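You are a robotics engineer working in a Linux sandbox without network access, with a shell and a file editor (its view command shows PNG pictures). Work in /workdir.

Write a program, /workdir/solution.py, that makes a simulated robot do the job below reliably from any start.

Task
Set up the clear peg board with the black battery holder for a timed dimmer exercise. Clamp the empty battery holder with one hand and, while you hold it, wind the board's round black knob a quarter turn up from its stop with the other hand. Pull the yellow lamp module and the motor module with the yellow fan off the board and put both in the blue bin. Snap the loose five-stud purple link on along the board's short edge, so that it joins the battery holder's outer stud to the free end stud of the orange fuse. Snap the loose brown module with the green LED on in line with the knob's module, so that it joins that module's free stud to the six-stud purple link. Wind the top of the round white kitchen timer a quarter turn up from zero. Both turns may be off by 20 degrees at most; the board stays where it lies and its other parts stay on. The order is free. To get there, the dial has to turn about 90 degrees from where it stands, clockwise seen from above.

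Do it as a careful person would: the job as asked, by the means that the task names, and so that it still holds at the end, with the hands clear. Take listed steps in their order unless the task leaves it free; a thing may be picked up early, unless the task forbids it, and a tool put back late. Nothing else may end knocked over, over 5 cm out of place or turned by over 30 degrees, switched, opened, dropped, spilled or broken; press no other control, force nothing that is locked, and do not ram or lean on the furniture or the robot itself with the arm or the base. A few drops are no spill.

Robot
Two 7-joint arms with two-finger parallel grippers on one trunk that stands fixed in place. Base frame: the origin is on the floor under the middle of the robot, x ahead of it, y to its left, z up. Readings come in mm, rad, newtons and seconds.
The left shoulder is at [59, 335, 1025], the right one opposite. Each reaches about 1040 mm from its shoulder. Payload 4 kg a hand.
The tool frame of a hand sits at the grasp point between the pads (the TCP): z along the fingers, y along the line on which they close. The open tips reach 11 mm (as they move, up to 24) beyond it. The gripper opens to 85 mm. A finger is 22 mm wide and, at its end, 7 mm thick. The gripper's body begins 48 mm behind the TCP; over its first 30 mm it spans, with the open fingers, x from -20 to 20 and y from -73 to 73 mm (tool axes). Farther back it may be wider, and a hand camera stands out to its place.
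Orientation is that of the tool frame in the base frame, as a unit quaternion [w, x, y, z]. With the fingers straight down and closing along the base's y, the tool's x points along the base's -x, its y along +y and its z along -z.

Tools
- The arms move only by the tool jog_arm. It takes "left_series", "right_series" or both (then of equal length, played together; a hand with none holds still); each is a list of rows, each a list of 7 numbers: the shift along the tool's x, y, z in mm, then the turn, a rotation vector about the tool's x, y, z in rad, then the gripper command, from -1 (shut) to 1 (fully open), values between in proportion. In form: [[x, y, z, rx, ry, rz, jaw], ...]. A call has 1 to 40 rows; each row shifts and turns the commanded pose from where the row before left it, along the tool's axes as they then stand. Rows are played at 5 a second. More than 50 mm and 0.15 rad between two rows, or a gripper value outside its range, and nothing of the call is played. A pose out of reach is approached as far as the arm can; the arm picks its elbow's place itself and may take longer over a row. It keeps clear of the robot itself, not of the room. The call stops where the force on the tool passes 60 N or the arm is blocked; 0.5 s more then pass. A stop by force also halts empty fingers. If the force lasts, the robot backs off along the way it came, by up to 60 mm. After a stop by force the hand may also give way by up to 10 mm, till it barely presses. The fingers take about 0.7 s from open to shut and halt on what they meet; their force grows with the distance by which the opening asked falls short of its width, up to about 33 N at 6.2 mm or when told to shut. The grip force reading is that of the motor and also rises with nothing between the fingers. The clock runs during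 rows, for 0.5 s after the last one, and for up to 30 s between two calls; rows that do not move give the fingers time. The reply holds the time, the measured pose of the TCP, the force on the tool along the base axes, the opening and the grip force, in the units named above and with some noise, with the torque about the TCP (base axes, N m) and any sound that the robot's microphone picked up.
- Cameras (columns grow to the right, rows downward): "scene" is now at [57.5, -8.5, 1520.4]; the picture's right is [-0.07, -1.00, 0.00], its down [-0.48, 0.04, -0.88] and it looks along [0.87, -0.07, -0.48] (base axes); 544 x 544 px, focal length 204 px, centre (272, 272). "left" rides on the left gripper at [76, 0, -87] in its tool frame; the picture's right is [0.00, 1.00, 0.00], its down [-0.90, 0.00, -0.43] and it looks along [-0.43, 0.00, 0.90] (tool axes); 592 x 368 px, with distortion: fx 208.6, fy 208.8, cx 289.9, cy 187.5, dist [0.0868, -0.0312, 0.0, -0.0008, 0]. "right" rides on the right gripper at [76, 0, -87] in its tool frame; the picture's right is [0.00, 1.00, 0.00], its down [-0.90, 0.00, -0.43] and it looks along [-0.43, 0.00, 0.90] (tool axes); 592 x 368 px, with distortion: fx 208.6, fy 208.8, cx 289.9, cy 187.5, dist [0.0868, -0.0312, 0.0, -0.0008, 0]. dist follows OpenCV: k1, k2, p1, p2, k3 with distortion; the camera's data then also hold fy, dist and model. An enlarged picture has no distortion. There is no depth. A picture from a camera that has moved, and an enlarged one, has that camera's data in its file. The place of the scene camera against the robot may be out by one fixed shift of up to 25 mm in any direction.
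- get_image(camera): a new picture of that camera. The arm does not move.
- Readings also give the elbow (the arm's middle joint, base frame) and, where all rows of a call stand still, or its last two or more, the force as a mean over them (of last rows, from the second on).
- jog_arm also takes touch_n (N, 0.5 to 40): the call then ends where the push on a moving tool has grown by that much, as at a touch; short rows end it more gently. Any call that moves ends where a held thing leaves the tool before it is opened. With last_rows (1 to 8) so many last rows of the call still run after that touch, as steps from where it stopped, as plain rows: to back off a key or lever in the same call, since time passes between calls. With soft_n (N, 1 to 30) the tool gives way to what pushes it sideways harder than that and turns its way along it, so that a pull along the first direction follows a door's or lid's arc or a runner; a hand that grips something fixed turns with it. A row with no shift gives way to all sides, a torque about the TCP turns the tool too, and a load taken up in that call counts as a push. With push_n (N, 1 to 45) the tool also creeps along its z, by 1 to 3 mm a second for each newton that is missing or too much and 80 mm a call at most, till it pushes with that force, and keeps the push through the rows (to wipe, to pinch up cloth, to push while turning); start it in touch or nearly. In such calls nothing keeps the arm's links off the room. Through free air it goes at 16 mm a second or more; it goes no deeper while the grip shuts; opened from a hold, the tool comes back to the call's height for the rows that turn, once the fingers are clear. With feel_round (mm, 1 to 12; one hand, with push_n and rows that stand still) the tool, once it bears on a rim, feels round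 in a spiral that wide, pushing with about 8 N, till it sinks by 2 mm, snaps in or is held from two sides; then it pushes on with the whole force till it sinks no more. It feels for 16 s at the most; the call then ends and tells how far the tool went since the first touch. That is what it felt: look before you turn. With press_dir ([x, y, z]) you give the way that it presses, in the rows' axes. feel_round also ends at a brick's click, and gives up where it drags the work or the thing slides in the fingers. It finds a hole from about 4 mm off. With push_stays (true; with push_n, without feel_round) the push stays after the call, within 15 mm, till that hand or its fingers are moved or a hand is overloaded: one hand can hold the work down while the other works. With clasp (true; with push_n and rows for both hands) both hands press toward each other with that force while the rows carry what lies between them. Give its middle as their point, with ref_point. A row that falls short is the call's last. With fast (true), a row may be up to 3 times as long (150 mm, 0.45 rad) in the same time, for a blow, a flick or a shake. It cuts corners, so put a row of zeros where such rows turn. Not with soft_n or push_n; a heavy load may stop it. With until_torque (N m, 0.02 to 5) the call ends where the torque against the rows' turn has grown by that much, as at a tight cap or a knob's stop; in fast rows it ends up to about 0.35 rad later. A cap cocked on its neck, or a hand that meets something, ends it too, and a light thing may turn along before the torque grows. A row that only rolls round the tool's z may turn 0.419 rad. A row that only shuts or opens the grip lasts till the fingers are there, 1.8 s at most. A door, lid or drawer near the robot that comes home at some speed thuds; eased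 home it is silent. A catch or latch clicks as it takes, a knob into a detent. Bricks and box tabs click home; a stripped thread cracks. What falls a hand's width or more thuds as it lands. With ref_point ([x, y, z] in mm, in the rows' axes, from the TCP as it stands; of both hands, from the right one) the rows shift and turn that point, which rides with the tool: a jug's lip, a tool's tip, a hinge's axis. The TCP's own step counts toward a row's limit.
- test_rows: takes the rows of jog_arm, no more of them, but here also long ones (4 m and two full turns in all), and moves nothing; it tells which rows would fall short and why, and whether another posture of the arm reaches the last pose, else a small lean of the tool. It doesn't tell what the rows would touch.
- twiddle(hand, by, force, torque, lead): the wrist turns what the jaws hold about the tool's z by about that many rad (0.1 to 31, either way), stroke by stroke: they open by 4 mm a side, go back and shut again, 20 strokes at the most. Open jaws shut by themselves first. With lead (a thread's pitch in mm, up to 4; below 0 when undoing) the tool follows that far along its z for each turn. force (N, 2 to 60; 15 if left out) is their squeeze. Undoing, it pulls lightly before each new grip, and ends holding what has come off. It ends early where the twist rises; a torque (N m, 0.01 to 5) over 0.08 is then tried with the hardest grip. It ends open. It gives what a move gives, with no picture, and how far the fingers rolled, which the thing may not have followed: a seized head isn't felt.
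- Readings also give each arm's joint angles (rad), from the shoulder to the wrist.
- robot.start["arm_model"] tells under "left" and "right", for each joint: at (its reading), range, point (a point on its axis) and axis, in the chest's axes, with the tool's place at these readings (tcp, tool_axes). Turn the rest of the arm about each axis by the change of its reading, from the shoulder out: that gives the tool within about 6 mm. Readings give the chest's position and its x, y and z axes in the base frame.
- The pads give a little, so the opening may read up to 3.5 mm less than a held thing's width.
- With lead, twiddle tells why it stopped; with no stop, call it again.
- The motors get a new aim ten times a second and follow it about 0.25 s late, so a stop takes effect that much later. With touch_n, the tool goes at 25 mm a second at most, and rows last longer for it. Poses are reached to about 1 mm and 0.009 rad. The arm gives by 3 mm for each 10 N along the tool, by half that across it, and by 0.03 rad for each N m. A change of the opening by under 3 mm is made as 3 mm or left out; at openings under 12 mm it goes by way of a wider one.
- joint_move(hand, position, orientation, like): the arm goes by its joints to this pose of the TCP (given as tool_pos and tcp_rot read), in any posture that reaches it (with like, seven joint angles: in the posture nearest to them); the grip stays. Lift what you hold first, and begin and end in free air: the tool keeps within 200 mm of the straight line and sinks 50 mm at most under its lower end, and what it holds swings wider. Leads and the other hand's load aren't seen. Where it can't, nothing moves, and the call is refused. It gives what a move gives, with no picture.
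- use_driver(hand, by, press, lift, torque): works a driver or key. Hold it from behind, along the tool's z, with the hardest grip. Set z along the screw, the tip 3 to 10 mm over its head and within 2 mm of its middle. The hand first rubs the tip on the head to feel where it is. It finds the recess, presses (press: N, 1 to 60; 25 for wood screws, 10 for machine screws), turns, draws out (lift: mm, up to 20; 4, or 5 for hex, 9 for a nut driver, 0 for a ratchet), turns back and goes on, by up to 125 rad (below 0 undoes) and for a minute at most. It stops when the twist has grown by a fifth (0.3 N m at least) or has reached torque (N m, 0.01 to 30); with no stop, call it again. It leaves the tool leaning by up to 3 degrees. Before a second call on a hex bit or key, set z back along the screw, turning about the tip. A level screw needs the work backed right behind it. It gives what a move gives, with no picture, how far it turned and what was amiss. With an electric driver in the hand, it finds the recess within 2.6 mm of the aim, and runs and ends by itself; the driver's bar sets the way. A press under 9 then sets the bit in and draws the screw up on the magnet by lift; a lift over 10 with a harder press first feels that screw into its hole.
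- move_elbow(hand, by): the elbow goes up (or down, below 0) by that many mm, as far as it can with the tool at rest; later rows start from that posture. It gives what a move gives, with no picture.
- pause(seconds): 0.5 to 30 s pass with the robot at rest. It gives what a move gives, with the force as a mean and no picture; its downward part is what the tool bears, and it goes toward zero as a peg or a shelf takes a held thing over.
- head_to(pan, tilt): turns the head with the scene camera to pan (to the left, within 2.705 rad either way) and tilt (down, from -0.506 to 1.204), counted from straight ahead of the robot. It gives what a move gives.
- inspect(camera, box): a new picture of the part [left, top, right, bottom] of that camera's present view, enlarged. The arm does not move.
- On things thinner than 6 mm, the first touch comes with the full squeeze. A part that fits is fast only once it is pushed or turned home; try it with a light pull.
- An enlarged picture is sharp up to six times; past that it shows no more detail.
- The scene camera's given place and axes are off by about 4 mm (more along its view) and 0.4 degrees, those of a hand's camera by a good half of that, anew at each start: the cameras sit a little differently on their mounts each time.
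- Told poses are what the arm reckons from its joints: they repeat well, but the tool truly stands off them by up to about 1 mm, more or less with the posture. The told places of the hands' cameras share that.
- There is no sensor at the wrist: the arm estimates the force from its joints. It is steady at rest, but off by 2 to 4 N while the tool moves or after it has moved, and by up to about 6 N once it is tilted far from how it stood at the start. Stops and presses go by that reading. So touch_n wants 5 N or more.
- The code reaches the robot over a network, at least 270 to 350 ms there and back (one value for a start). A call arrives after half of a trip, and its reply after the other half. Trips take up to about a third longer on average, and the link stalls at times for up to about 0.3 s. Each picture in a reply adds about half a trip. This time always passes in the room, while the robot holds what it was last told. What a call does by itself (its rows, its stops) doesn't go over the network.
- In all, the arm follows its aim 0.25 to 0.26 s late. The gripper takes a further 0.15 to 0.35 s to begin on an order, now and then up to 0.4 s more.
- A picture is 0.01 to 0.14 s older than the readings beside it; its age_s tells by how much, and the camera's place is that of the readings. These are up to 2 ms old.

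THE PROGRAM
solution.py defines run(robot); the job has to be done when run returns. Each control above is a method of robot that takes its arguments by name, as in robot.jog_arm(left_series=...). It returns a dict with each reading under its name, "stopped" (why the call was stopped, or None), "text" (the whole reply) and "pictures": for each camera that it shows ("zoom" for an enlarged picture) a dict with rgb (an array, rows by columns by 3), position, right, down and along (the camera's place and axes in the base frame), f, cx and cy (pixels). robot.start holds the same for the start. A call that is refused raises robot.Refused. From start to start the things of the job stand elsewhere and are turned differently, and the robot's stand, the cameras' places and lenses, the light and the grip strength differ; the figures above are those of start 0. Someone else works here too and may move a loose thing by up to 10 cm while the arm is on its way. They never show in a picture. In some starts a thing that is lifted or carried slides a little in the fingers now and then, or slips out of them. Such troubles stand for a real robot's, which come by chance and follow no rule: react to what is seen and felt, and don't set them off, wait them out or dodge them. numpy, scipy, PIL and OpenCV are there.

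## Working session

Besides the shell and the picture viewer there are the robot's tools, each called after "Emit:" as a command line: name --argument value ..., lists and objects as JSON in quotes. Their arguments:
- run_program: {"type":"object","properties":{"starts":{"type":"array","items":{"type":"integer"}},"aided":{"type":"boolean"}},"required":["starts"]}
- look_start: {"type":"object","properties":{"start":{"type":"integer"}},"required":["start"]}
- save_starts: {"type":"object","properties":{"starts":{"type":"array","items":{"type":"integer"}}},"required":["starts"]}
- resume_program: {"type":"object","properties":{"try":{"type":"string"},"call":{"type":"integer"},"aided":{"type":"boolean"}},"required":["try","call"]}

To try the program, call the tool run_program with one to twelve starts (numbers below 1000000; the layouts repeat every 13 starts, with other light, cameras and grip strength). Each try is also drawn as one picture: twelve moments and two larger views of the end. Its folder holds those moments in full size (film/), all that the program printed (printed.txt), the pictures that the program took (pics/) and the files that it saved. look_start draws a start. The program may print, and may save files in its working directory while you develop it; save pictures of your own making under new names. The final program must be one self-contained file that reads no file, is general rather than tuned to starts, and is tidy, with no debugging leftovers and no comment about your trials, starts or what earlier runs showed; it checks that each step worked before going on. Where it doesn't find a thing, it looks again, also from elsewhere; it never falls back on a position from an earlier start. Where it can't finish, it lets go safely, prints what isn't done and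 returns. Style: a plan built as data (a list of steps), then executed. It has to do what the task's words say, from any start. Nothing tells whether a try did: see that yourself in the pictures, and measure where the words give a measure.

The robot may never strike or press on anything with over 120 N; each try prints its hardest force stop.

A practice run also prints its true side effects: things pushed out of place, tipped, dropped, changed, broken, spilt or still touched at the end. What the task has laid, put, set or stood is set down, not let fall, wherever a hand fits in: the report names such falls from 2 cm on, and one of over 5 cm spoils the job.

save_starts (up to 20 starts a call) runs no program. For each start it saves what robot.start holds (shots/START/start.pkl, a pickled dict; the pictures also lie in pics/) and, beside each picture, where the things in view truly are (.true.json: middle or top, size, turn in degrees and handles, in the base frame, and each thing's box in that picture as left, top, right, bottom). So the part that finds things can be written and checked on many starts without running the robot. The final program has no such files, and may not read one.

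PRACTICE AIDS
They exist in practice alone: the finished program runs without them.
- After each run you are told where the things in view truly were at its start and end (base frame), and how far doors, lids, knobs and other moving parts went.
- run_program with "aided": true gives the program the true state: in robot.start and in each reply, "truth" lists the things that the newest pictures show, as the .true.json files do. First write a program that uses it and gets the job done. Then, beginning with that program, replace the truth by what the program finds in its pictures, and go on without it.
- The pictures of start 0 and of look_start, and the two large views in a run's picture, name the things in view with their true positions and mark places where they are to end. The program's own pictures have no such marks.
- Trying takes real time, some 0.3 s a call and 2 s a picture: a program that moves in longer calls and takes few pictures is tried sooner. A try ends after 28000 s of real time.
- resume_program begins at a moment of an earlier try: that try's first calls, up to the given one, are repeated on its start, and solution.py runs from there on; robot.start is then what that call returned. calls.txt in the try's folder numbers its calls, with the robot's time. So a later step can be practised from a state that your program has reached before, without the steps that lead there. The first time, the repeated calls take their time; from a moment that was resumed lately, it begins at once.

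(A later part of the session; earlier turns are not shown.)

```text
truly, at the end (base frame, mm): battery holder middle [557.0, -1.0, 915.0], turned 178.0 degrees; dimmer knob middle [421.0, 109.0, 924.0], turned to 94.3 degrees (shut 0.0, open 270.0); lamp module middle [796.0, -112.0, 920.0], turned 107.0 degrees; spares bin middle [781.0, -115.0, 962.0], turned 176.0 degrees; fan motor middle [796.0, -54.0, 921.0], turned -64.0 degrees; practice board middle [461.0, 52.0, 904.0], turned 178.0 degrees; dial middle [599.0, -364.0, 948.0], turned to 91.0 degrees (shut 0.0, open 355.0); battery middle [452.0, -392.0, 911.0], turned -4.0 degrees; battery middle [468.0, -354.0, 911.0], turned 2.0 degrees; battery tray middle [460.0, -335.0, 910.0], turned 0.0 degrees; battery middle [467.0, -316.0, 911.0], turned 2.0 degrees; magnifying glass middle [448.0, 680.0, 909.0], turned -80.0 degrees; battery middle [458.0, -278.0, 911.0], turned 0.0 degrees; microfibre cloth middle [504.0, -616.0, 903.0], its own corners [[333.0, -452.0, 903.0], [342.0, -776.0, 904.0], [665.0, -773.0, 903.0], [656.0, -450.0, 905.0]], 100% lying open; kitchen timer middle [599.0, -364.0, 917.0], turned -71.0 degrees; medium link middle [394.0, 139.0, 917.0], turned 178.0 degrees
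truly, parts that move: dimmer knob turns from 0 (shut) to 270 (open) degrees: 0 at the start, 0 to 94.3 on the way, 94.3 at the end; dial turns from 0 (shut) to 355 (open) degrees: 0 at the start, 0 to 92.1 on the way, 91 at the end; fan turns from 0 (shut) to 360 (open) degrees: -0 at the start, -0.2 to -0 on the way, -0.2 at the end; fan key slides from 0 (shut) to 3 (open) mm: -0 at the start, -0 to -0 on the way, -0 at the end; lamp switch slides from 0 (shut) to 6 (open) mm: 0 at the start, 0 to 0 on the way, 0 at the end; back bay spring slides from 0 (shut) to 3 (open) mm: -0 at the start, -0 to -0 on the way, -0 at the end; front bay spring slides from 0 (shut) to 3 (open) mm: -0 at the start, -0 to -0 on the way, -0 at the end; right side bench drawer slides from 0 (shut) to 415 (open) mm: 0 at the start, 0 to 0 on the way, 0 at the end
All steps are done.

start 8107: the program ran to its end; ended at 517 s after 221 calls; force stops 0; side effects: none; picture: runs/078_start8107/film.png
truly, at the start (base frame, mm): battery holder middle [573.0, 273.0, 915.0], turned -93.0 degrees; dimmer knob middle [462.0, 138.0, 924.0], turned to 0.0 degrees (shut 0.0, open 270.0); lamp module middle [521.0, 191.0, 928.0], turned -93.0 degrees; spares bin middle [911.0, 1.0, 962.0], turned -67.0 degrees; fan motor middle [515.0, 79.0, 929.0], turned -93.0 degrees; practice board middle [520.0, 177.0, 904.0], turned -93.0 degrees; dial middle [644.0, -70.0, 948.0], turned to 0.0 degrees (shut 0.0, open 355.0); fan middle [515.0, 79.0, 950.0], turned to -0.0 degrees (shut 0.0, open 360.0); green led module middle [520.0, -92.0, 906.0], turned 0.0 degrees; medium link middle [438.0, 223.0, 917.0], turned -93.0 degrees; fan key middle [459.0, 82.0, 920.0], slid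 to -0.0 (shut 0.0, open 3.0); medium link middle [433.0, 111.0, 917.0], turned -93.0 degrees; push key module middle [459.0, 82.0, 911.0], turned -93.0 degrees; lamp switch module middle [465.0, 194.0, 910.0], turned -93.0 degrees; dimmer module middle [462.0, 138.0, 911.0], turned -93.0 degrees; fuse module middle [441.0, 279.0, 910.0], turned -93.0 degrees
truly, at the end (base frame, mm): battery holder middle [574.0, 274.0, 915.0], turned -93.0 degrees; dimmer knob middle [463.0, 139.0, 924.0], turned to 97.5 degrees (shut 0.0, open 270.0); lamp module middle [839.0, -32.0, 919.0], turned 114.0 degrees; spares bin middle [911.0, 1.0, 962.0], turned -67.0 degrees; fan motor middle [886.0, -33.0, 944.0], turned 70.0 degrees; practice board middle [521.0, 179.0, 904.0], turned -93.0 degrees; dial middle [645.0, -70.0, 948.0], turned to 91.2 degrees (shut 0.0, open 355.0); fuse module middle [442.0, 281.0, 910.0], turned -93.0 degrees; magnifying glass middle [498.0, 630.0, 909.0], turned -80.0 degrees; five-stud link middle [499.0, 306.0, 917.0], turned 88.0 degrees; medium link middle [439.0, 225.0, 917.0], turned -93.0 degrees; battery middle [570.0, -334.0, 911.0], turned -4.0 degrees; lamp switch module middle [466.0, 195.0, 910.0], turned -93.0 degrees; microfibre cloth middle [554.0, -666.0, 903.0], its own corners [[383.0, -502.0, 903.0], [392.0, -826.0, 904.0], [715.0, -823.0, 903.0], [706.0, -500.0, 905.0]], 100% lying open; battery middle [586.0, -296.0, 911.0], turned 2.0 degrees; battery tray middle [578.0, -277.0, 910.0], turned 0.0 degrees
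truly, parts that move: dimmer knob turns from 0 (shut) to 270 (open) degrees: 0 at the start, 0 to 97.5 on the way, 97.5 at the end; dial turns from 0 (shut) to 355 (open) degrees: 0 at the start, 0 to 92.6 on the way, 91.2 at the end; fan turns from 0 (shut) to 360 (open) degrees: -0 at the start, -17.1 to -0 on the way, -17.1 at the end; fan key slides from 0 (shut) to 3 (open) mm: -0 at the start, -0 to -0 on the way, -0 at the end; lamp switch slides from 0 (shut) to 6 (open) mm: 0 at the start, 0 to 0 on the way, 0 at the end; back bay spring slides from 0 (shut) to 3 (open) mm: -0 at the start, -0 to -0 on the way, -0 at the end; front bay spring slides from 0 (shut) to 3 (open) mm: -0 at the start, -0 to -0 on the way, -0 at the end; left side bench drawer slides from 0 (shut) to 415 (open) mm: 0 at the start, 0 to 0 on the way, 0 at the end
All steps are done.

start 8108: the program ran to its end; ended at 478 s after 211 calls; force stops 0; side effects: none; picture: runs/078_start8108/film.png
truly, at the start (base frame, mm): battery holder middle [580.0, 251.0, 915.0], turned -90.0 degrees; dimmer knob middle [476.0, 111.0, 924.0], turned to 0.0 degrees (shut 0.0, open 270.0); lamp module middle [532.0, 167.0, 928.0], turned -90.0 degrees; spares bin middle [829.0, -56.0, 962.0], turned 31.0 degrees; fan motor middle [533.0, 55.0, 929.0], turned -90.0 degrees; practice board middle [532.0, 153.0, 904.0], turned -90.0 degrees; dial middle [613.0, -91.0, 948.0], turned to 0.0 degrees (shut 0.0, open 355.0); fuse module middle [447.0, 251.0, 910.0], turned -90.0 degrees; medium link middle [448.0, 195.0, 917.0], turned -90.0 degrees; fan middle [533.0, 55.0, 950.0], turned to -0.0 degrees (shut 0.0, open 360.0); fan key middle [477.0, 55.0, 920.0], slid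 to -0.0 (shut 0.0, open 3.0); medium link middle [448.0, 83.0, 917.0], turned -90.0 degrees; push key module middle [477.0, 55.0, 911.0], turned -90.0 degrees; lamp switch module middle [476.0, 167.0, 910.0], turned -90.0 degrees; green led module middle [520.0, -100.0, 906.0], turned 0.0 degrees; dimmer module middle [476.0, 111.0, 911.0], turned -90.0 degrees
truly, at the end (base frame, mm): battery holder middle [582.0, 251.0, 915.0], turned -90.0 degrees; dimmer knob middle [478.0, 110.0, 924.0], turned to 92.6 degrees (shut 0.0, open 270.0); lamp module middle [842.0, -31.0, 920.0], turned 111.0 degrees; spares bin middle [829.0, -56.0, 962.0], turned 31.0 degrees; fan motor middle [841.0, -81.0, 932.0], turned 83.0 degrees; practice board middle [534.0, 153.0, 904.0], turned -90.0 degrees; dial middle [616.0, -92.0, 948.0], turned to 89.9 degrees (shut 0.0, open 355.0); magnifying glass middle [498.0, 630.0, 909.0], turned -80.0 degrees; fuse module middle [449.0, 250.0, 910.0], turned -90.0 degrees; five-stud link middle [505.0, 279.0, 917.0], turned 91.0 degrees; battery middle [570.0, -342.0, 911.0], turned -4.0 degrees; medium link middle [450.0, 194.0, 917.0], turned -90.0 degrees; microfibre cloth middle [554.0, -666.0, 903.0], its own corners [[383.0, -502.0, 903.0], [392.0, -826.0, 904.0], [715.0, -823.0, 903.0], [706.0, -500.0, 905.0]], 100% lying open; battery middle [586.0, -304.0, 911.0], turned 2.0 degrees; battery tray middle [578.0, -285.0, 910.0], turned 0.0 degrees; battery middle [585.0, -266.0, 911.0], turned 2.0 degrees
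truly, parts that move: dimmer knob turns from 0 (shut) to 270 (open) degrees: 0 at the start, 0 to 92.6 on the way, 92.6 at the end; dial turns from 0 (shut) to 355 (open) degrees: 0 at the start, 0 to 91.1 on the way, 89.9 at the end; fan turns from 0 (shut) to 360 (open) degrees: -0 at the start, -0 to 53.9 on the way, 53.9 at the end; fan key slides from 0 (shut) to 3 (open) mm: -0 at the start, -0 to -0 on the way, -0 at the end; lamp switch slides from 0 (shut) to 6 (open) mm: 0 at the start, 0 to 0 on the way, 0 at the end; back bay spring slides from 0 (shut) to 3 (open) mm: -0 at the start, -0 to -0 on the way, -0 at the end; front bay spring slides from 0 (shut) to 3 (open) mm: -0 at the start, -0 to -0 on the way, -0 at the end; left side bench drawer slides from 0 (shut) to 415 (open) mm: 0 at the start, 0 to 0 on the way, 0 at the end
All steps are done.

start 8109: the program ran to its end; ended at 503 s after 228 calls; force stops 0; side effects: none; picture: runs/078_start8109/film.png
truly, at the start (base frame, mm): battery holder middle [564.0, 70.0, 915.0], turned 159.0 degrees; dimmer knob middle [471.0, 218.0, 924.0], turned to 0.0 degrees (shut 0.0, open 270.0); lamp module middle [503.0, 146.0, 928.0], turned 159.0 degrees; spares bin middle [797.0, 186.0, 962.0], turned -4.0 degrees; fan motor middle [399.0, 187.0, 929.0], turned 159.0 degrees; practice board middle [490.0, 151.0, 904.0], turned 159.0 degrees; dial middle [815.0, 4.0, 948.0], turned to 0.0 degrees (shut 0.0, open 355.0); fan middle [399.0, 187.0, 950.0], turned to -0.0 degrees (shut 0.0, open 360.0); fan key middle [419.0, 239.0, 920.0], slid to -0.0 (shut 0.0, open 3.0); push key module middle [419.0, 239.0, 911.0], turned 159.0 degrees; medium link middle [455.0, 255.0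, 917.0], turned 159.0 degrees; green led module middle [470.0, -57.0, 906.0], turned 0.0 degrees; dimmer module middle [471.0, 218.0, 911.0], turned 159.0 degrees; battery middle [526.0, -185.0, 911.0], turned 0.0 degrees; six-stud link middle [454.0, 135.0, 910.0], turned 159.0 degrees; lamp switch module middle [523.0, 198.0, 910.0], turned 159.0 degrees
truly, at the end (base frame, mm): battery holder middle [567.0, 69.0, 915.0], turned 159.0 degrees; dimmer knob middle [475.0, 218.0, 924.0], turned to 94.8 degrees (shut 0.0, open 270.0); lamp module middle [814.0, 193.0, 920.0], turned -94.0 degrees; spares bin middle [797.0, 186.0, 962.0], turned -4.0 degrees; fan motor middle [819.0, 141.0, 921.0], turned -108.0 degrees; practice board middle [493.0, 150.0, 904.0], turned 159.0 degrees; dial middle [816.0, 3.0, 948.0], turned to 90.6 degrees (shut 0.0, open 355.0); magnifying glass middle [448.0, 630.0, 909.0], turned -80.0 degrees; fan key middle [422.0, 238.0, 920.0], slid to -0.0 (shut 0.0, open 3.0); medium link middle [459.0, 254.0, 917.0], turned 159.0 degrees; push key module middle [422.0, 238.0, 911.0], turned 159.0 degrees; battery middle [520.0, -299.0, 911.0], turned -4.0 degrees; microfibre cloth middle [504.0, -666.0, 903.0], its own corners [[333.0, -502.0, 903.0], [342.0, -826.0, 904.0], [665.0, -823.0, 903.0], [656.0, -500.0, 905.0]], 100% lying open; dimmer module middle [475.0, 218.0, 911.0], turned 159.0 degrees; battery middle [536.0, -261.0, 911.0], turned 2.0 degrees; battery tray middle [528.0, -242.0, 910.0], turned 0.0 degrees
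truly, parts that move: dimmer knob turns from 0 (shut) to 270 (open) degrees: 0 at the start, 0 to 94.8 on the way, 94.8 at the end; dial turns from 0 (shut) to 355 (open) degrees: 0 at the start, 0 to 92 on the way, 90.6 at the end; fan turns from 0 (shut) to 360 (open) degrees: -0 at the start, -0 to -0 on the way, -0 at the end; fan key slides from 0 (shut) to 3 (open) mm: -0 at the start, -0 to -0 on the way, -0 at the end; lamp switch slides from 0 (shut) to 6 (open) mm: 0 at the start, 0 to 0 on the way, 0 at the end; front bay spring slides from 0 (shut) to 3 (open) mm: -0 at the start, -0 to -0 on the way, -0 at the end; back bay spring slides from 0 (shut) to 3 (open) mm: -0 at the start, -0 to -0 on the way, -0 at the end; left side bench drawer slides from 0 (shut) to 415 (open) mm: 0 at the start, 0 to 0 on the way, 0 at the end
All steps are done.

start 8110: the program ran to its end; ended at 497 s after 216 calls; force stops 0; side effects: none; picture: runs/078_start8110/film.png
truly, at the start (base frame, mm): battery holder middle [590.0, 168.0, 915.0], turned -90.0 degrees; dimmer knob middle [485.0, 28.0, 924.0], turned to 0.0 degrees (shut 0.0, open 270.0); lamp module middle [541.0, 84.0, 928.0], turned -90.0 degrees; spares bin middle [766.0, 292.0, 962.0], turned 6.0 degrees; fan motor middle [541.0, -28.0, 929.0], turned -90.0 degrees; practice board middle [541.0, 70.0, 904.0], turned -90.0 degrees; dial middle [764.0, -139.0, 948.0], turned to 0.0 degrees (shut 0.0, open 355.0); green led module middle [441.0, -150.0, 906.0], turned 0.0 degrees; fan key middle [485.0, -28.0, 920.0], slid to -0.0 (shut 0.0, open 3.0); fan middle [541.0, -28.0, 950.0], turned to -0.0 degrees (shut 0.0, open 360.0); medium link middle [457.0, 0.0, 917.0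], turned -90.0 degrees; push key module middle [485.0, -28.0, 911.0], turned -90.0 degrees; dimmer module middle [485.0, 28.0, 911.0], turned -90.0 degrees; medium link middle [457.0, 112.0, 917.0], turned -90.0 degrees; fuse module middle [457.0, 168.0, 910.0], turned -90.0 degrees; battery middle [497.0, -278.0, 911.0], turned 0.0 degrees
truly, at the end (base frame, mm): battery holder middle [591.0, 168.0, 915.0], turned -90.0 degrees; dimmer knob middle [486.0, 27.0, 924.0], turned to 91.7 degrees (shut 0.0, open 270.0); lamp module middle [785.0, 302.0, 920.0], turned -82.0 degrees; spares bin middle [766.0, 292.0, 962.0], turned 6.0 degrees; fan motor middle [781.0, 255.0, 921.0], turned 84.0 degrees; practice board middle [542.0, 69.0, 904.0], turned -90.0 degrees; dial middle [764.0, -138.0, 948.0], turned to 91.1 degrees (shut 0.0, open 355.0); battery middle [491.0, -392.0, 911.0], turned -4.0 degrees; battery middle [507.0, -354.0, 911.0], turned 2.0 degrees; battery tray middle [499.0, -335.0, 910.0], turned 0.0 degrees; magnifying glass middle [448.0, 680.0, 909.0], turned -80.0 degrees; battery middle [506.0, -316.0, 911.0], turned 2.0 degrees; microfibre cloth middle [504.0, -616.0, 903.0], its own corners [[333.0, -452.0, 903.0], [342.0, -776.0, 904.0], [665.0, -773.0, 903.0], [656.0, -450.0, 905.0]], 100% lying open; battery middle [497.0, -278.0, 911.0], turned 0.0 degrees; fuse module middle [458.0, 167.0, 910.0], turned -90.0 degrees; five-stud link middle [514.0, 195.0, 917.0], turned 90.0 degrees
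truly, parts that move: dimmer knob turns from 0 (shut) to 270 (open) degrees: 0 at the start, 0 to 91.7 on the way, 91.7 at the end; dial turns from 0 (shut) to 355 (open) degrees: 0 at the start, 0 to 92.5 on the way, 91.1 at the end; fan key slides from 0 (shut) to 3 (open) mm: -0 at the start, -0 to -0 on the way, -0 at the end; fan turns from 0 (shut) to 360 (open) degrees: -0 at the start, -0.3 to 1.4 on the way, 1.4 at the end; lamp switch slides from 0 (shut) to 6 (open) mm: 0 at the start, 0 to 0 on the way, 0 at the end; front bay spring slides from 0 (shut) to 3 (open) mm: -0 at the start, -0 to -0 on the way, -0 at the end; left side bench drawer slides from 0 (shut) to 415 (open) mm: 0 at the start, 0 to 0 on the way, 0 at the end; back bay spring slides from 0 (shut) to 3 (open) mm: -0 at the start, -0 to -0 on the way, -0 at the end
All steps are done.

start 8111: the program ran to its end; ended at 502 s after 222 calls; force stops 0; side effects: none; picture: runs/078_start8111/film.png
truly, at the start (base frame, mm): battery holder middle [605.0, 118.0, 915.0], turned -90.0 degrees; dimmer knob middle [500.0, -22.0, 924.0], turned to 0.0 degrees (shut 0.0, open 270.0); lamp module middle [556.0, 34.0, 928.0], turned -90.0 degrees; spares bin middle [904.0, 152.0, 962.0], turned -39.0 degrees; fan motor middle [556.0, -78.0, 929.0], turned -90.0 degrees; practice board middle [556.0, 20.0, 904.0], turned -90.0 degrees; dial middle [712.0, -218.0, 948.0], turned to 0.0 degrees (shut 0.0, open 355.0); green led module middle [456.0, -200.0, 906.0], turned 0.0 degrees; medium link middle [472.0, -50.0, 917.0], turned -90.0 degrees; fan key middle [500.0, -78.0, 920.0], slid to -0.0 (shut 0.0, open 3.0); fuse module middle [472.0, 118.0, 910.0],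 turned -90.0 degrees; fan middle [556.0, -78.0, 950.0], turned to -0.0 degrees (shut 0.0, open 360.0); push key module middle [500.0, -78.0, 911.0], turned -90.0 degrees; medium link middle [472.0, 62.0, 917.0], turned -90.0 degrees; dimmer module middle [500.0, -22.0, 911.0], turned -90.0 degrees; lamp switch module middle [500.0, 34.0, 910.0], turned -90.0 degrees
truly, at the end (base frame, mm): battery holder middle [606.0, 121.0, 915.0], turned -90.0 degrees; dimmer knob middle [502.0, -20.0, 924.0], turned to 93.9 degrees (shut 0.0, open 270.0); lamp module middle [850.0, 90.0, 919.0], turned 142.0 degrees; spares bin middle [904.0, 152.0, 962.0], turned -39.0 degrees; fan motor middle [887.0, 153.0, 918.0], turned -128.0 degrees; practice board middle [557.0, 22.0, 904.0], turned -90.0 degrees; dial middle [713.0, -219.0, 948.0], turned to 92.6 degrees (shut 0.0, open 355.0); battery middle [506.0, -442.0, 911.0], turned -4.0 degrees; battery middle [522.0, -404.0, 911.0], turned 2.0 degrees; battery tray middle [514.0, -385.0, 910.0], turned 0.0 degrees; battery middle [521.0, -366.0, 911.0], turned 2.0 degrees; magnifying glass middle [498.0, 630.0, 909.0], turned -80.0 degrees; battery middle [512.0, -328.0, 911.0], turned 0.0 degrees; microfibre cloth middle [554.0, -666.0, 903.0], its own corners [[383.0, -502.0, 903.0], [392.0, -826.0, 904.0], [715.0, -823.0, 903.0], [706.0, -500.0, 905.0]], 100% lying open
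truly, parts that move: dimmer knob turns from 0 (shut) to 270 (open) degrees: 0 at the start, 0 to 93.9 on the way, 93.9 at the end; dial turns from 0 (shut) to 355 (open) degrees: 0 at the start, 0 to 93.8 on the way, 92.6 at the end; fan key slides from 0 (shut) to 3 (open) mm: -0 at the start, -0 to -0 on the way, -0 at the end; fan turns from 0 (shut) to 360 (open) degrees: -0 at the start, -28.6 to -0 on the way, -28.6 at the end; lamp switch slides from 0 (shut) to 6 (open) mm: 0 at the start, 0 to 0 on the way, 0 at the end; front bay spring slides from 0 (shut) to 3 (open) mm: -0 at the start, -0 to -0 on the way, -0 at the end; back bay spring slides from 0 (shut) to 3 (open) mm: -0 at the start, -0 to -0 on the way, -0 at the end; left side bench drawer slides from 0 (shut) to 415 (open) mm: 0 at the start, 0 to 0 on the way, 0 at the end
All steps are done.
```

```bash
cd /workdir && cp solution.py /workdir/solution_078.py; ls runs/078_start8100 runs/078_start8100/film; ls runs/078_start8100/pics | wc -l; head -c 6000 runs/078_start8100/calls.txt
```

```text
runs/078_start8100:
calls.txt
film
film.png
pics
printed.txt
solution.py

runs/078_start8100/film:
00_0s.png
01_1009s.png
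02_1306s.png
03_1584s.png
04_1738s.png
05_1831s.png
06_1974s.png
07_2060s.png
08_2120s.png
09_2173s.png
10_2219s.png
11_2277s.png
1996
1 6.7 s jog_arm
2 10.7 s joint_move
3 17.0 s jog_arm
4 19.2 s joint_move
5 20.5 s head_to
6 20.8 s get_image
7 21.2 s inspect
8 21.7 s inspect
9 22.1 s inspect
10 22.6 s inspect
11 23.1 s inspect
12 23.6 s inspect
13 32.8 s jog_arm
14 33.1 s inspect
15 40.0 s jog_arm
16 40.3 s inspect
17 44.9 s jog_arm
18 45.2 s inspect
19 49.5 s jog_arm
20 52.4 s jog_arm
21 53.4 s jog_arm
22 55.0 s jog_arm
23 56.6 s jog_arm
24 62.0 s jog_arm
25 67.1 s jog_arm
26 67.4 s inspect
27 74.2 s jog_arm
28 74.4 s inspect
29 79.3 s jog_arm
30 79.6 s inspect
31 84.2 s jog_arm
32 87.0 s jog_arm
33 88.0 s jog_arm
34 89.4 s jog_arm
35 90.8 s jog_arm
36 95.9 s jog_arm
37 96.2 s inspect
38 97.8 s inspect
39 98.3 s inspect
40 98.8 s inspect
41 99.3 s inspect
42 99.7 s inspect
43 100.2 s inspect
44 103.7 s inspect
45 104.2 s inspect
46 104.6 s inspect
47 105.1 s inspect
48 105.5 s inspect
49 106.0 s inspect
50 111.2 s jog_arm
51 111.5 s inspect
52 131.4 s jog_arm
53 131.7 s inspect
54 134.1 s jog_arm
55 137.1 s jog_arm
56 138.8 s jog_arm
57 140.8 s jog_arm
58 142.4 s jog_arm
59 149.3 s jog_arm
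60 150.5 s jog_arm
61 150.8 s inspect
62 151.2 s inspect
63 151.7 s inspect
64 152.1 s inspect
65 152.5 s inspect
66 153.1 s inspect
67 156.6 s inspect
68 157.1 s inspect
69 157.5 s inspect
70 158.0 s inspect
71 158.4 s inspect
72 158.9 s inspect
73 159.5 s inspect
74 164.5 s jog_arm
75 164.8 s inspect
76 169.2 s jog_arm
77 169.5 s inspect
78 174.0 s jog_arm
79 174.3 s inspect
80 199.4 s jog_arm
81 203.3 s jog_arm
82 205.1 s jog_arm
83 207.1 s jog_arm
84 208.8 s jog_arm
85 211.5 s jog_arm
86 215.8 s jog_arm
87 216.1 s inspect
88 221.7 s jog_arm
89 223.9 s jog_arm
90 225.3 s jog_arm
91 228.3 s jog_arm
92 233.4 s jog_arm
93 235.8 s joint_move
94 236.1 s inspect
95 236.6 s inspect
96 237.1 s inspect
97 237.5 s inspect
98 238.0 s inspect
99 238.4 s inspect
100 243.8 s jog_arm
101 244.0 s inspect
102 256.3 s jog_arm
103 256.6 s inspect
104 266.4 s jog_arm
105 266.8 s inspect
106 275.7 s jog_arm
107 276.6 s jog_arm
108 277.9 s jog_arm
109 281.4 s jog_arm
110 283.2 s jog_arm
111 285.2 s jog_arm
112 286.6 s jog_arm
113 290.8 s jog_arm
114 298.1 s jog_arm
115 298.4 s inspect
116 305.0 s jog_arm
117 307.6 s jog_arm
118 309.2 s jog_arm
119 312.8 s jog_arm
120 318.2 s jog_arm
121 318.5 s inspect
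122 318.9 s inspect
123 319.4 s inspect
124 319.8 s inspect
125 320.3 s inspect
126 320.8 s inspect
127 326.1 s jog_arm
128 326.5 s inspect
129 328.3 s jog_arm
130 329.6 s jog_arm
131 332.4 s jog_arm
132 334.7 s jog_arm
133 336.9 s jog_arm
134 339.1 s jog_arm
135 341.2 s jog_arm
136 343.4 s jog_arm
137 345.2 s jog_arm
138 348.8 s jog_arm
139 349.1 s inspect
140 351.3 s jog_arm
141 352.5 s jog_arm
142 355.3 s jog_arm
143 357.9 s jog_arm
144 360.1 s jog_arm
145 362.3 s jog_arm
146 364.5 s jog_arm
147 366.7 s jog_arm
148 368.5 s jog_arm
149 371.8 s jog_arm
150 372.1 s inspect
151 374.1 s jog_arm
152 375.3 s jog_arm
153 378.1 s jog_arm
154 380.6 s jog_arm
155 382.8 s jog_arm
156 385.0 s jog_arm
157 387.2 s jog_arm
158 389.4 s jog_arm
159 391.2 s jog_arm
160 392.9 s jog_arm
161 393.3 s inspect
162 395.3 s jog_arm
163 396.4 s jog_arm
164 399.2 s jog_arm
165 402.1 s jog_arm
166 404.3 s jog_arm
167 406.5 s jog_arm
168 408.7 s jog_arm
169 410.9 s jog_arm
170 412.8 s jog_arm
171 415.9 s jog_arm
172 416.2 s inspect
173 418.6 s jog_arm
174 419.9 s jog_arm
175 422.8 s jog_arm
176 425.2 s jog_arm
177 427.4 s jog_arm
178 429.6 s jog_arm
179 431.8 s jog_arm
180 434.0 s jog_arm
181 435.8 s jog_arm
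182 437.7 s jog_arm
183 438.0 s inspect
184 440.1 s jog_arm
185 441.3 s jog_arm
186 444.1 s jog_arm
187 446.6 s jog_arm
188 448.8 s jog_arm
189 451.0 s jog_arm
190 453.2 s jog_arm
191 455.4 s jog_arm
192 457.2 s jog_arm
193 460.4 s jog_arm
194 460.8 s inspect
195 462.7 s jog_arm
196 463.9 s jog_arm
197 466.7 s jog_arm
198 469.3 s jog_arm
199 471.5 s jog_arm
200 473.7 s jog_arm
201 475.9 s jog_arm
202 478.1 s jog_arm
203 480.0 s jog_arm
204 485.5 s jog_arm
205 485.9 s inspect
206 488.4 s jog_arm
207 491.2 s jog_arm
208 498.6 s jog_arm
209 502.0 s jog_arm
210 503.6 s jog_arm
211 505.3 s jog_arm
212 506.5 s jog_arm
213 506.8 s inspect
214 509.1 s jog_arm
215 510.1 s jog_arm
216 512.4 s jog_arm
217 514.6 s jog_arm
218 518.2 s jog_arm
219 519.8 s jog_arm
220 521.4 s jog_arm
221 521.7 s inspect
222 523.7 s jog_arm
223 527.3 s jog_arm
224 534.1 s jog_arm
225 535.9 s jog_arm
226 540.5 s jog_arm
227 540.7 s inspect
228 542.9 s jog_arm
229 544.1 s jog_arm
230 546.9 s jog_arm
231 549.2 s jog_arm
232 551.4 s jog_arm
233 553.6 s jog_arm
234 555.8 s jog_arm
235 557.6 s jog_arm
236 560.8 s jog_arm
237 561.1 s inspect
238 563.5 s jog_arm
239 564.7 s jog_arm
240 567.5 s jog_arm
241 569.8 s jog_arm
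242 572.0 s jog_arm
243 574.2 s jog_arm
244 576.4 s jog_arm
245 578.6 s jog_arm
246 580.4 s jog_arm
247 583.7 s jog_arm
248 584.0 s inspect
249 586.3 s jog_arm
250 587.5 s jog_arm
251 590.3 s jog_arm
252 592.6 s jog_arm
253 594.9 s jog_arm
254 597.1 s jog_arm
255 599.3 s jog_arm
256 601.5 s jog_arm
257 603.2 s jog_arm
258 605.0 s jog_arm
259 605.3 s inspect
260 607.2 s jog_arm
261 608.4 s jog_arm
262 611.2 s jog_arm
263 613.7 s jog_arm
264 615.9 s jog_arm
265 618.1 s jog_arm
266 620.3 s jog_arm
267 622.5 s jog_arm
268 624.3 s jog_arm
269 627.4 s jog_arm
270 627.7 s inspect
271 630.0 s jog_arm
272 631.2 s jog_arm
273 634.0 s jog_arm
274 636.5 s jog_arm
275 638.7 s jog_arm
276 640.9 s jog_arm
277 643.1 s jog_arm
278 645.3 s jog_arm
279 647.1 s jog_arm
280 649.1 s jog_arm
281 649.4 s inspect
282 651.5 s jog_arm
283 652.7 s jog_arm
284 655.6 s jog_arm
285 658.0 s jog_arm
286 660.2 s jog_arm
287 662.4 s jog_arm
288 664.6 s jog_arm
289 666.9 s jog_arm
290 668.7 s jog_arm
291 671.9 s jog_arm
292 672.2 s inspect
293 674.3 s jog_arm
294 675.5 s jog_arm
295 678.3 s jog_arm
296 680.9 s jog_arm
297 683.1 s jog_arm
298 685.3 s jog_arm
299 687.5 s jog_arm
300 689.6 s jog_arm
301 691.5 s jog_arm
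302 696.9 s jog_arm
303 697.2 s inspect
304 697.7 s inspect
305 698.2 s inspect
306 698.6 s inspect
307 699.1 s inspect
```

View /workdir/runs/078_start8100/film.png

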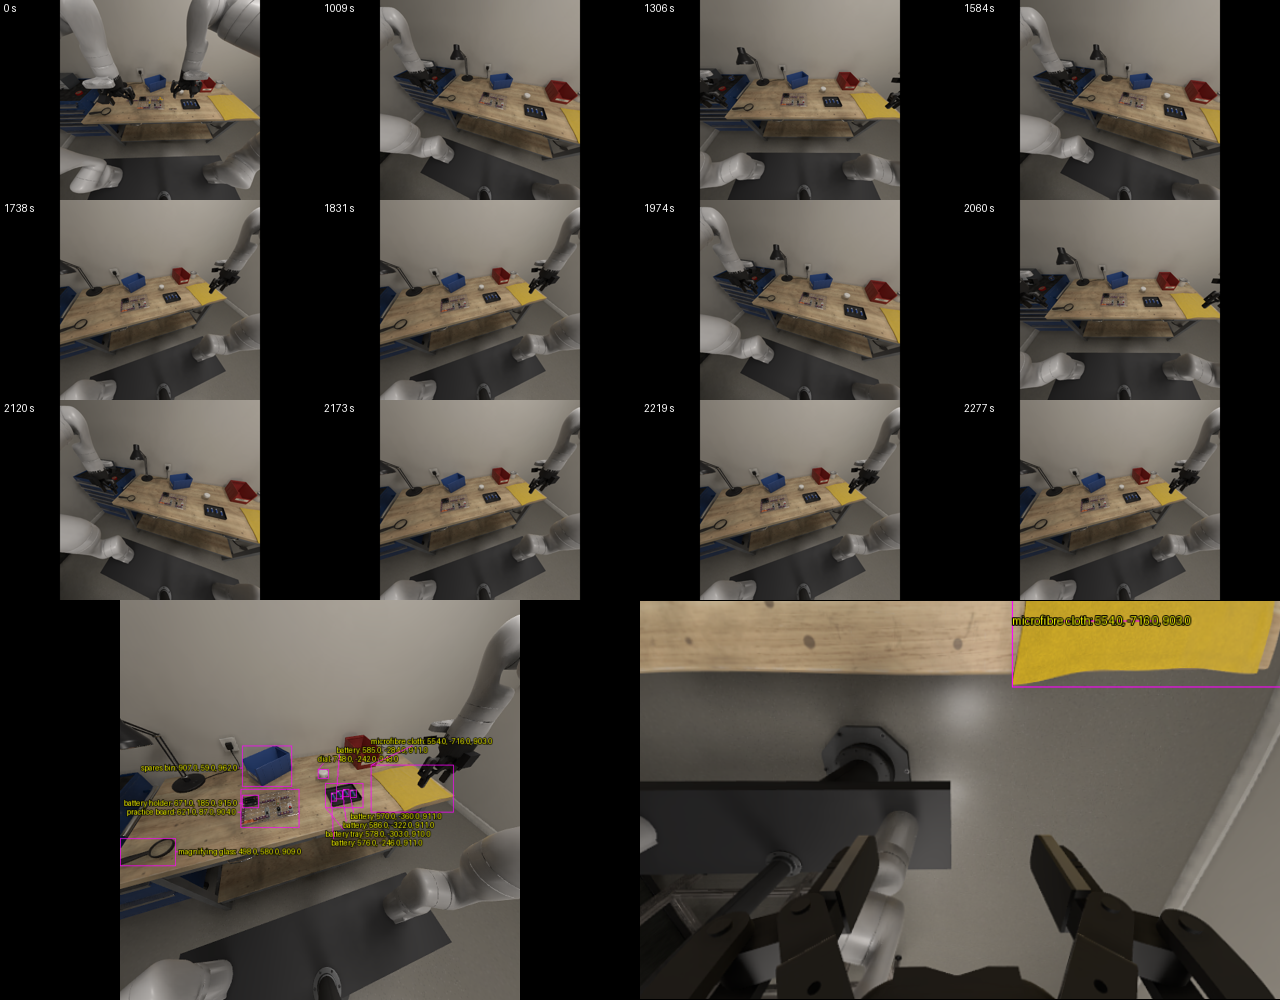

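```bash
cd /workdir/runs/078_start8100; ls pics | grep png | sed -n '1,400p' | tr '\n' ' ' | cut -c1-5000; echo; grep -v inspect calls.txt | sed -n '255,330p' | tr '\n' ';'; cat pics/$(ls pics | grep json | sed -n 100p)
```

```text
000_left.png 000_right.png 000_scene.png 008_scene.png 009_zoom.png 010_zoom.png 011_zoom.png 012_zoom.png 013_zoom.png 014_zoom.png 017_zoom.png 020_zoom.png 022_zoom.png 034_zoom.png 037_zoom.png 040_zoom.png 049_zoom.png 050_zoom.png 051_zoom.png 052_zoom.png 053_zoom.png 054_zoom.png 055_zoom.png 056_zoom.png 058_zoom.png 059_zoom.png 060_zoom.png 061_zoom.png 062_zoom.png 065_zoom.png 068_zoom.png 078_zoom.png 079_zoom.png 080_zoom.png 081_zoom.png 082_zoom.png 083_zoom.png 084_zoom.png 085_zoom.png 086_zoom.png 088_zoom.png 089_zoom.png 090_zoom.png 091_zoom.png 093_zoom.png 096_zoom.png 098_zoom.png 1001_scene.png 1002_zoom.png 1003_zoom.png 1004_zoom.png 1005_zoom.png 1006_zoom.png 1007_zoom.png 1009_zoom.png 1011_zoom.png 1013_zoom.png 1015_zoom.png 1017_zoom.png 1019_zoom.png 1020_zoom.png 1021_zoom.png 1022_zoom.png 1023_zoom.png 1024_zoom.png 1026_scene.png 1027_zoom.png 1028_zoom.png 1029_zoom.png 1030_zoom.png 1031_zoom.png 1032_zoom.png 1034_scene.png 1035_zoom.png 1036_zoom.png 1037_zoom.png 1038_zoom.png 1039_zoom.png 1040_zoom.png 1042_zoom.png 1044_zoom.png 1046_zoom.png 1048_zoom.png 1050_zoom.png 1052_zoom.png 1056_scene.png 1057_zoom.png 1058_zoom.png 1059_zoom.png 1060_zoom.png 1061_zoom.png 1062_zoom.png 1064_scene.png 1065_zoom.png 1066_zoom.png 1067_zoom.png 1068_zoom.png 1069_zoom.png 1070_zoom.png 1072_scene.png 1073_zoom.png 1074_zoom.png 1075_zoom.png 1076_zoom.png 1077_zoom.png 1078_zoom.png 1080_zoom.png 1082_zoom.png 1084_zoom.png 1086_zoom.png 1088_zoom.png 108_zoom.png 1090_zoom.png 1094_scene.png 1095_zoom.png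 1096_zoom.png 1097_zoom.png 1098_zoom.png 1099_zoom.png 1100_zoom.png 1102_scene.png 1103_zoom.png 1104_zoom.png 1105_zoom.png 1106_zoom.png 1107_zoom.png 1108_zoom.png 1110_scene.png 1111_zoom.png 1112_zoom.png 1113_zoom.png 1114_zoom.png 1115_zoom.png 1116_zoom.png 1118_zoom.png 1120_zoom.png 1122_zoom.png 1124_zoom.png 1126_zoom.png 1128_zoom.png 1132_scene.png 1133_zoom.png 1134_zoom.png 1135_zoom.png 1136_zoom.png 1137_zoom.png 1138_zoom.png 1140_scene.png 1141_zoom.png 1142_zoom.png 1143_zoom.png 1144_zoom.png 1145_zoom.png 1146_zoom.png 1148_scene.png 1149_zoom.png 1150_zoom.png 1151_zoom.png 1152_zoom.png 1153_zoom.png 1154_zoom.png 1156_zoom.png 1159_scene.png 1160_zoom.png 1161_zoom.png 1162_zoom.png 1163_zoom.png 1164_zoom.png 1165_zoom.png 1167_zoom.png 1169_zoom.png 1171_zoom.png 1173_zoom.png 1175_zoom.png 1178_zoom.png 1179_zoom.png 117_zoom.png 1180_zoom.png 1181_zoom.png 1182_zoom.png 1183_zoom.png 1185_scene.png 1186_zoom.png 1187_zoom.png 1188_zoom.png 1189_zoom.png 118_zoom.png 1190_zoom.png 1191_zoom.png 1193_scene.png 1194_zoom.png 1195_zoom.png 1196_zoom.png 1197_zoom.png 1198_zoom.png 1199_zoom.png 119_zoom.png 1201_zoom.png 1203_zoom.png 1205_zoom.png 1207_zoom.png 1209_zoom.png 120_zoom.png 1211_zoom.png 1215_scene.png 1216_zoom.png 1217_zoom.png 1218_zoom.png 1219_zoom.png 121_zoom.png 1220_zoom.png 1221_zoom.png 1223_scene.png 1224_zoom.png 1225_zoom.png 1226_zoom.png 1227_zoom.png 1228_zoom.png 1229_zoom.png 122_zoom.png 1231_scene.png 1232_zoom.png 1233_zoom.png 1234_zoom.png 1235_zoom.png 1236_zoom.png 1237_zoom.png 1239_zoom.png 1241_zoom.png 1243_zoom.png 1245_zoom.png 1247_zoom.png 1249_zoom.png 124_zoom.png 1253_scene.png 1254_zoom.png 1255_zoom.png 1256_zoom.png 1257_zoom.png 1258_zoom.png 1259_zoom.png 1261_scene.png 1262_zoom.png 1263_zoom.png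 1264_zoom.png 1265_zoom.png 1266_zoom.png 1267_zoom.png 1269_scene.png 1270_zoom.png 1271_zoom.png 1272_zoom.png 1273_zoom.png 1274_zoom.png 1275_zoom.png 1277_zoom.png 1279_zoom.png 127_zoom.png 1281_zoom.png 1283_zoom.png 1285_zoom.png 1287_zoom.png 1290_scene.png 1291_zoom.png 1292_zoom.png 1293_zoom.png 1294_zoom.png 1295_zoom.png 1296_zoom.png 1298_scene.png 1299_zoom.png 129_zoom.png 1300_zoom.png 1301_zoom.png 1302_zoom.png 1303_zoom.png 1304_zoom.png 1306_scene.png 1307_zoom.png 1308_zoom.png 1309_zoom.png 1310_zoom.png 1311_zoom.png 1312_zoom.png 1314_zoom.png 1317_scene.png 1318_zoom.png 1319_zoom.png 1320_zoom.png 1321_zoom.png 1322_zoom.png 1323_zoom.png 1325_zoom.png 1327_zoom.png 1329_zoom.png 1331_zoom.png 1333_zoom.png 1336_zoom.png 1337_zoom.png 1338_zoom.png 1339_zoom.png 1340_zoom.png 1341_zoom.png 1343_scene.png 1344_zoom.png 1345_zoom.png 1346_zoom.png 1347_zoom.png 1348_zoom.png 1349_zoom.png 1351_scene.png 1352_zoom.png 1353_zoom.png 1354_zoom.png 1355_zoom.png 1356_zoom.png 1357_zoom.png 1359_zoom.png 1361_zoom.png 1363_zoom.png 1365_zoom.png 1367_zoom.png 1369_zoom.png 1373_scene.png 1374_zoom.png 1375_zoom.png 1376_zoom.png 1377_zoom.png 1378_zoom.png 1379_zoom.png 1381_scene.png 1382_zoom.png 1383_zoom.png 1384_zoom.png 1385_zoom.png 1386_zoom.png 1387_zoom.png 1389_scene.png 1390_zoom.png 1391_zoom.png 1392_zoom.png 1393_zoom.png 1394_zoom.png 1395_zoom.png 1397_zoom.png 1399_zoom.png 1401_zoom.png 1403_zoom.png 1405_zoom.png 1407_zoom.png 1411_scene.png 1412_zoom.png 1413_zoom.png 1414_zoom.png 1415_zoom.png 1416_zoom.png 1417_zoom.png 1419_scene.png 141_zoom.p

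392 813.9 s jog_arm;393 816.7 s jog_arm;394 819.4 s jog_arm;395 821.5 s jog_arm;396 823.7 s jog_arm;397 825.7 s jog_arm;398 830.5 s jog_arm;400 832.5 s jog_arm;401 835.2 s jog_arm;402 836.8 s jog_arm;403 838.9 s jog_arm;404 840.2 s jog_arm;405 844.1 s jog_arm;407 846.9 s jog_arm;409 850.0 s jog_arm;410 851.3 s jog_arm;411 853.4 s jog_arm;412 855.2 s jog_arm;413 856.7 s jog_arm;415 858.4 s jog_arm;417 861.1 s jog_arm;418 863.9 s jog_arm;419 866.5 s jog_arm;420 868.8 s jog_arm;421 871.0 s jog_arm;422 872.8 s jog_arm;423 877.7 s jog_arm;424 879.2 s head_to;425 879.5 s get_image;468 918.8 s head_to;469 919.1 s get_image;476 924.0 s head_to;477 924.2 s get_image;484 931.2 s jog_arm;486 938.6 s jog_arm;488 940.7 s jog_arm;490 943.0 s jog_arm;492 946.7 s jog_arm;494 951.9 s jog_arm;496 956.9 s jog_arm;497 958.4 s head_to;498 958.7 s get_image;505 963.3 s head_to;506 963.6 s get_image;513 968.5 s head_to;514 968.7 s get_image;521 975.6 s jog_arm;523 981.1 s jog_arm;525 983.5 s jog_arm;527 985.9 s jog_arm;529 989.5 s jog_arm;531 994.6 s jog_arm;533 999.9 s jog_arm;534 1002.2 s joint_move;535 1003.7 s head_to;536 1004.0 s get_image;543 1008.6 s head_to;544 1008.9 s get_image;551 1013.7 s head_to;552 1014.0 s get_image;559 1021.0 s jog_arm;561 1026.6 s jog_arm;563 1028.8 s jog_arm;565 1031.2 s jog_arm;567 1035.0 s jog_arm;569 1040.2 s jog_arm;571 1045.0 s jog_arm;572 1047.2 s joint_move;573 1048.7 s head_to;574 1049.0 s get_image;581 1053.6 s head_to;582 1053.9 s get_image;589 1058.5 s head_to;590 1058.8 s get_image;597 1065.8 s jog_arm;599 1071.3 s jog_arm;{"position": [38.6, -29.3, 1488.9], "right": [-0.2959, -0.9552, 0.0], "down": [-0.6846, 0.2121, -0.6974], "along": [0.6661, -0.2064, -0.7167], "f": 208.0, "cx": 272.0, "cy": 272.0, "age_s": 0.031}
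```

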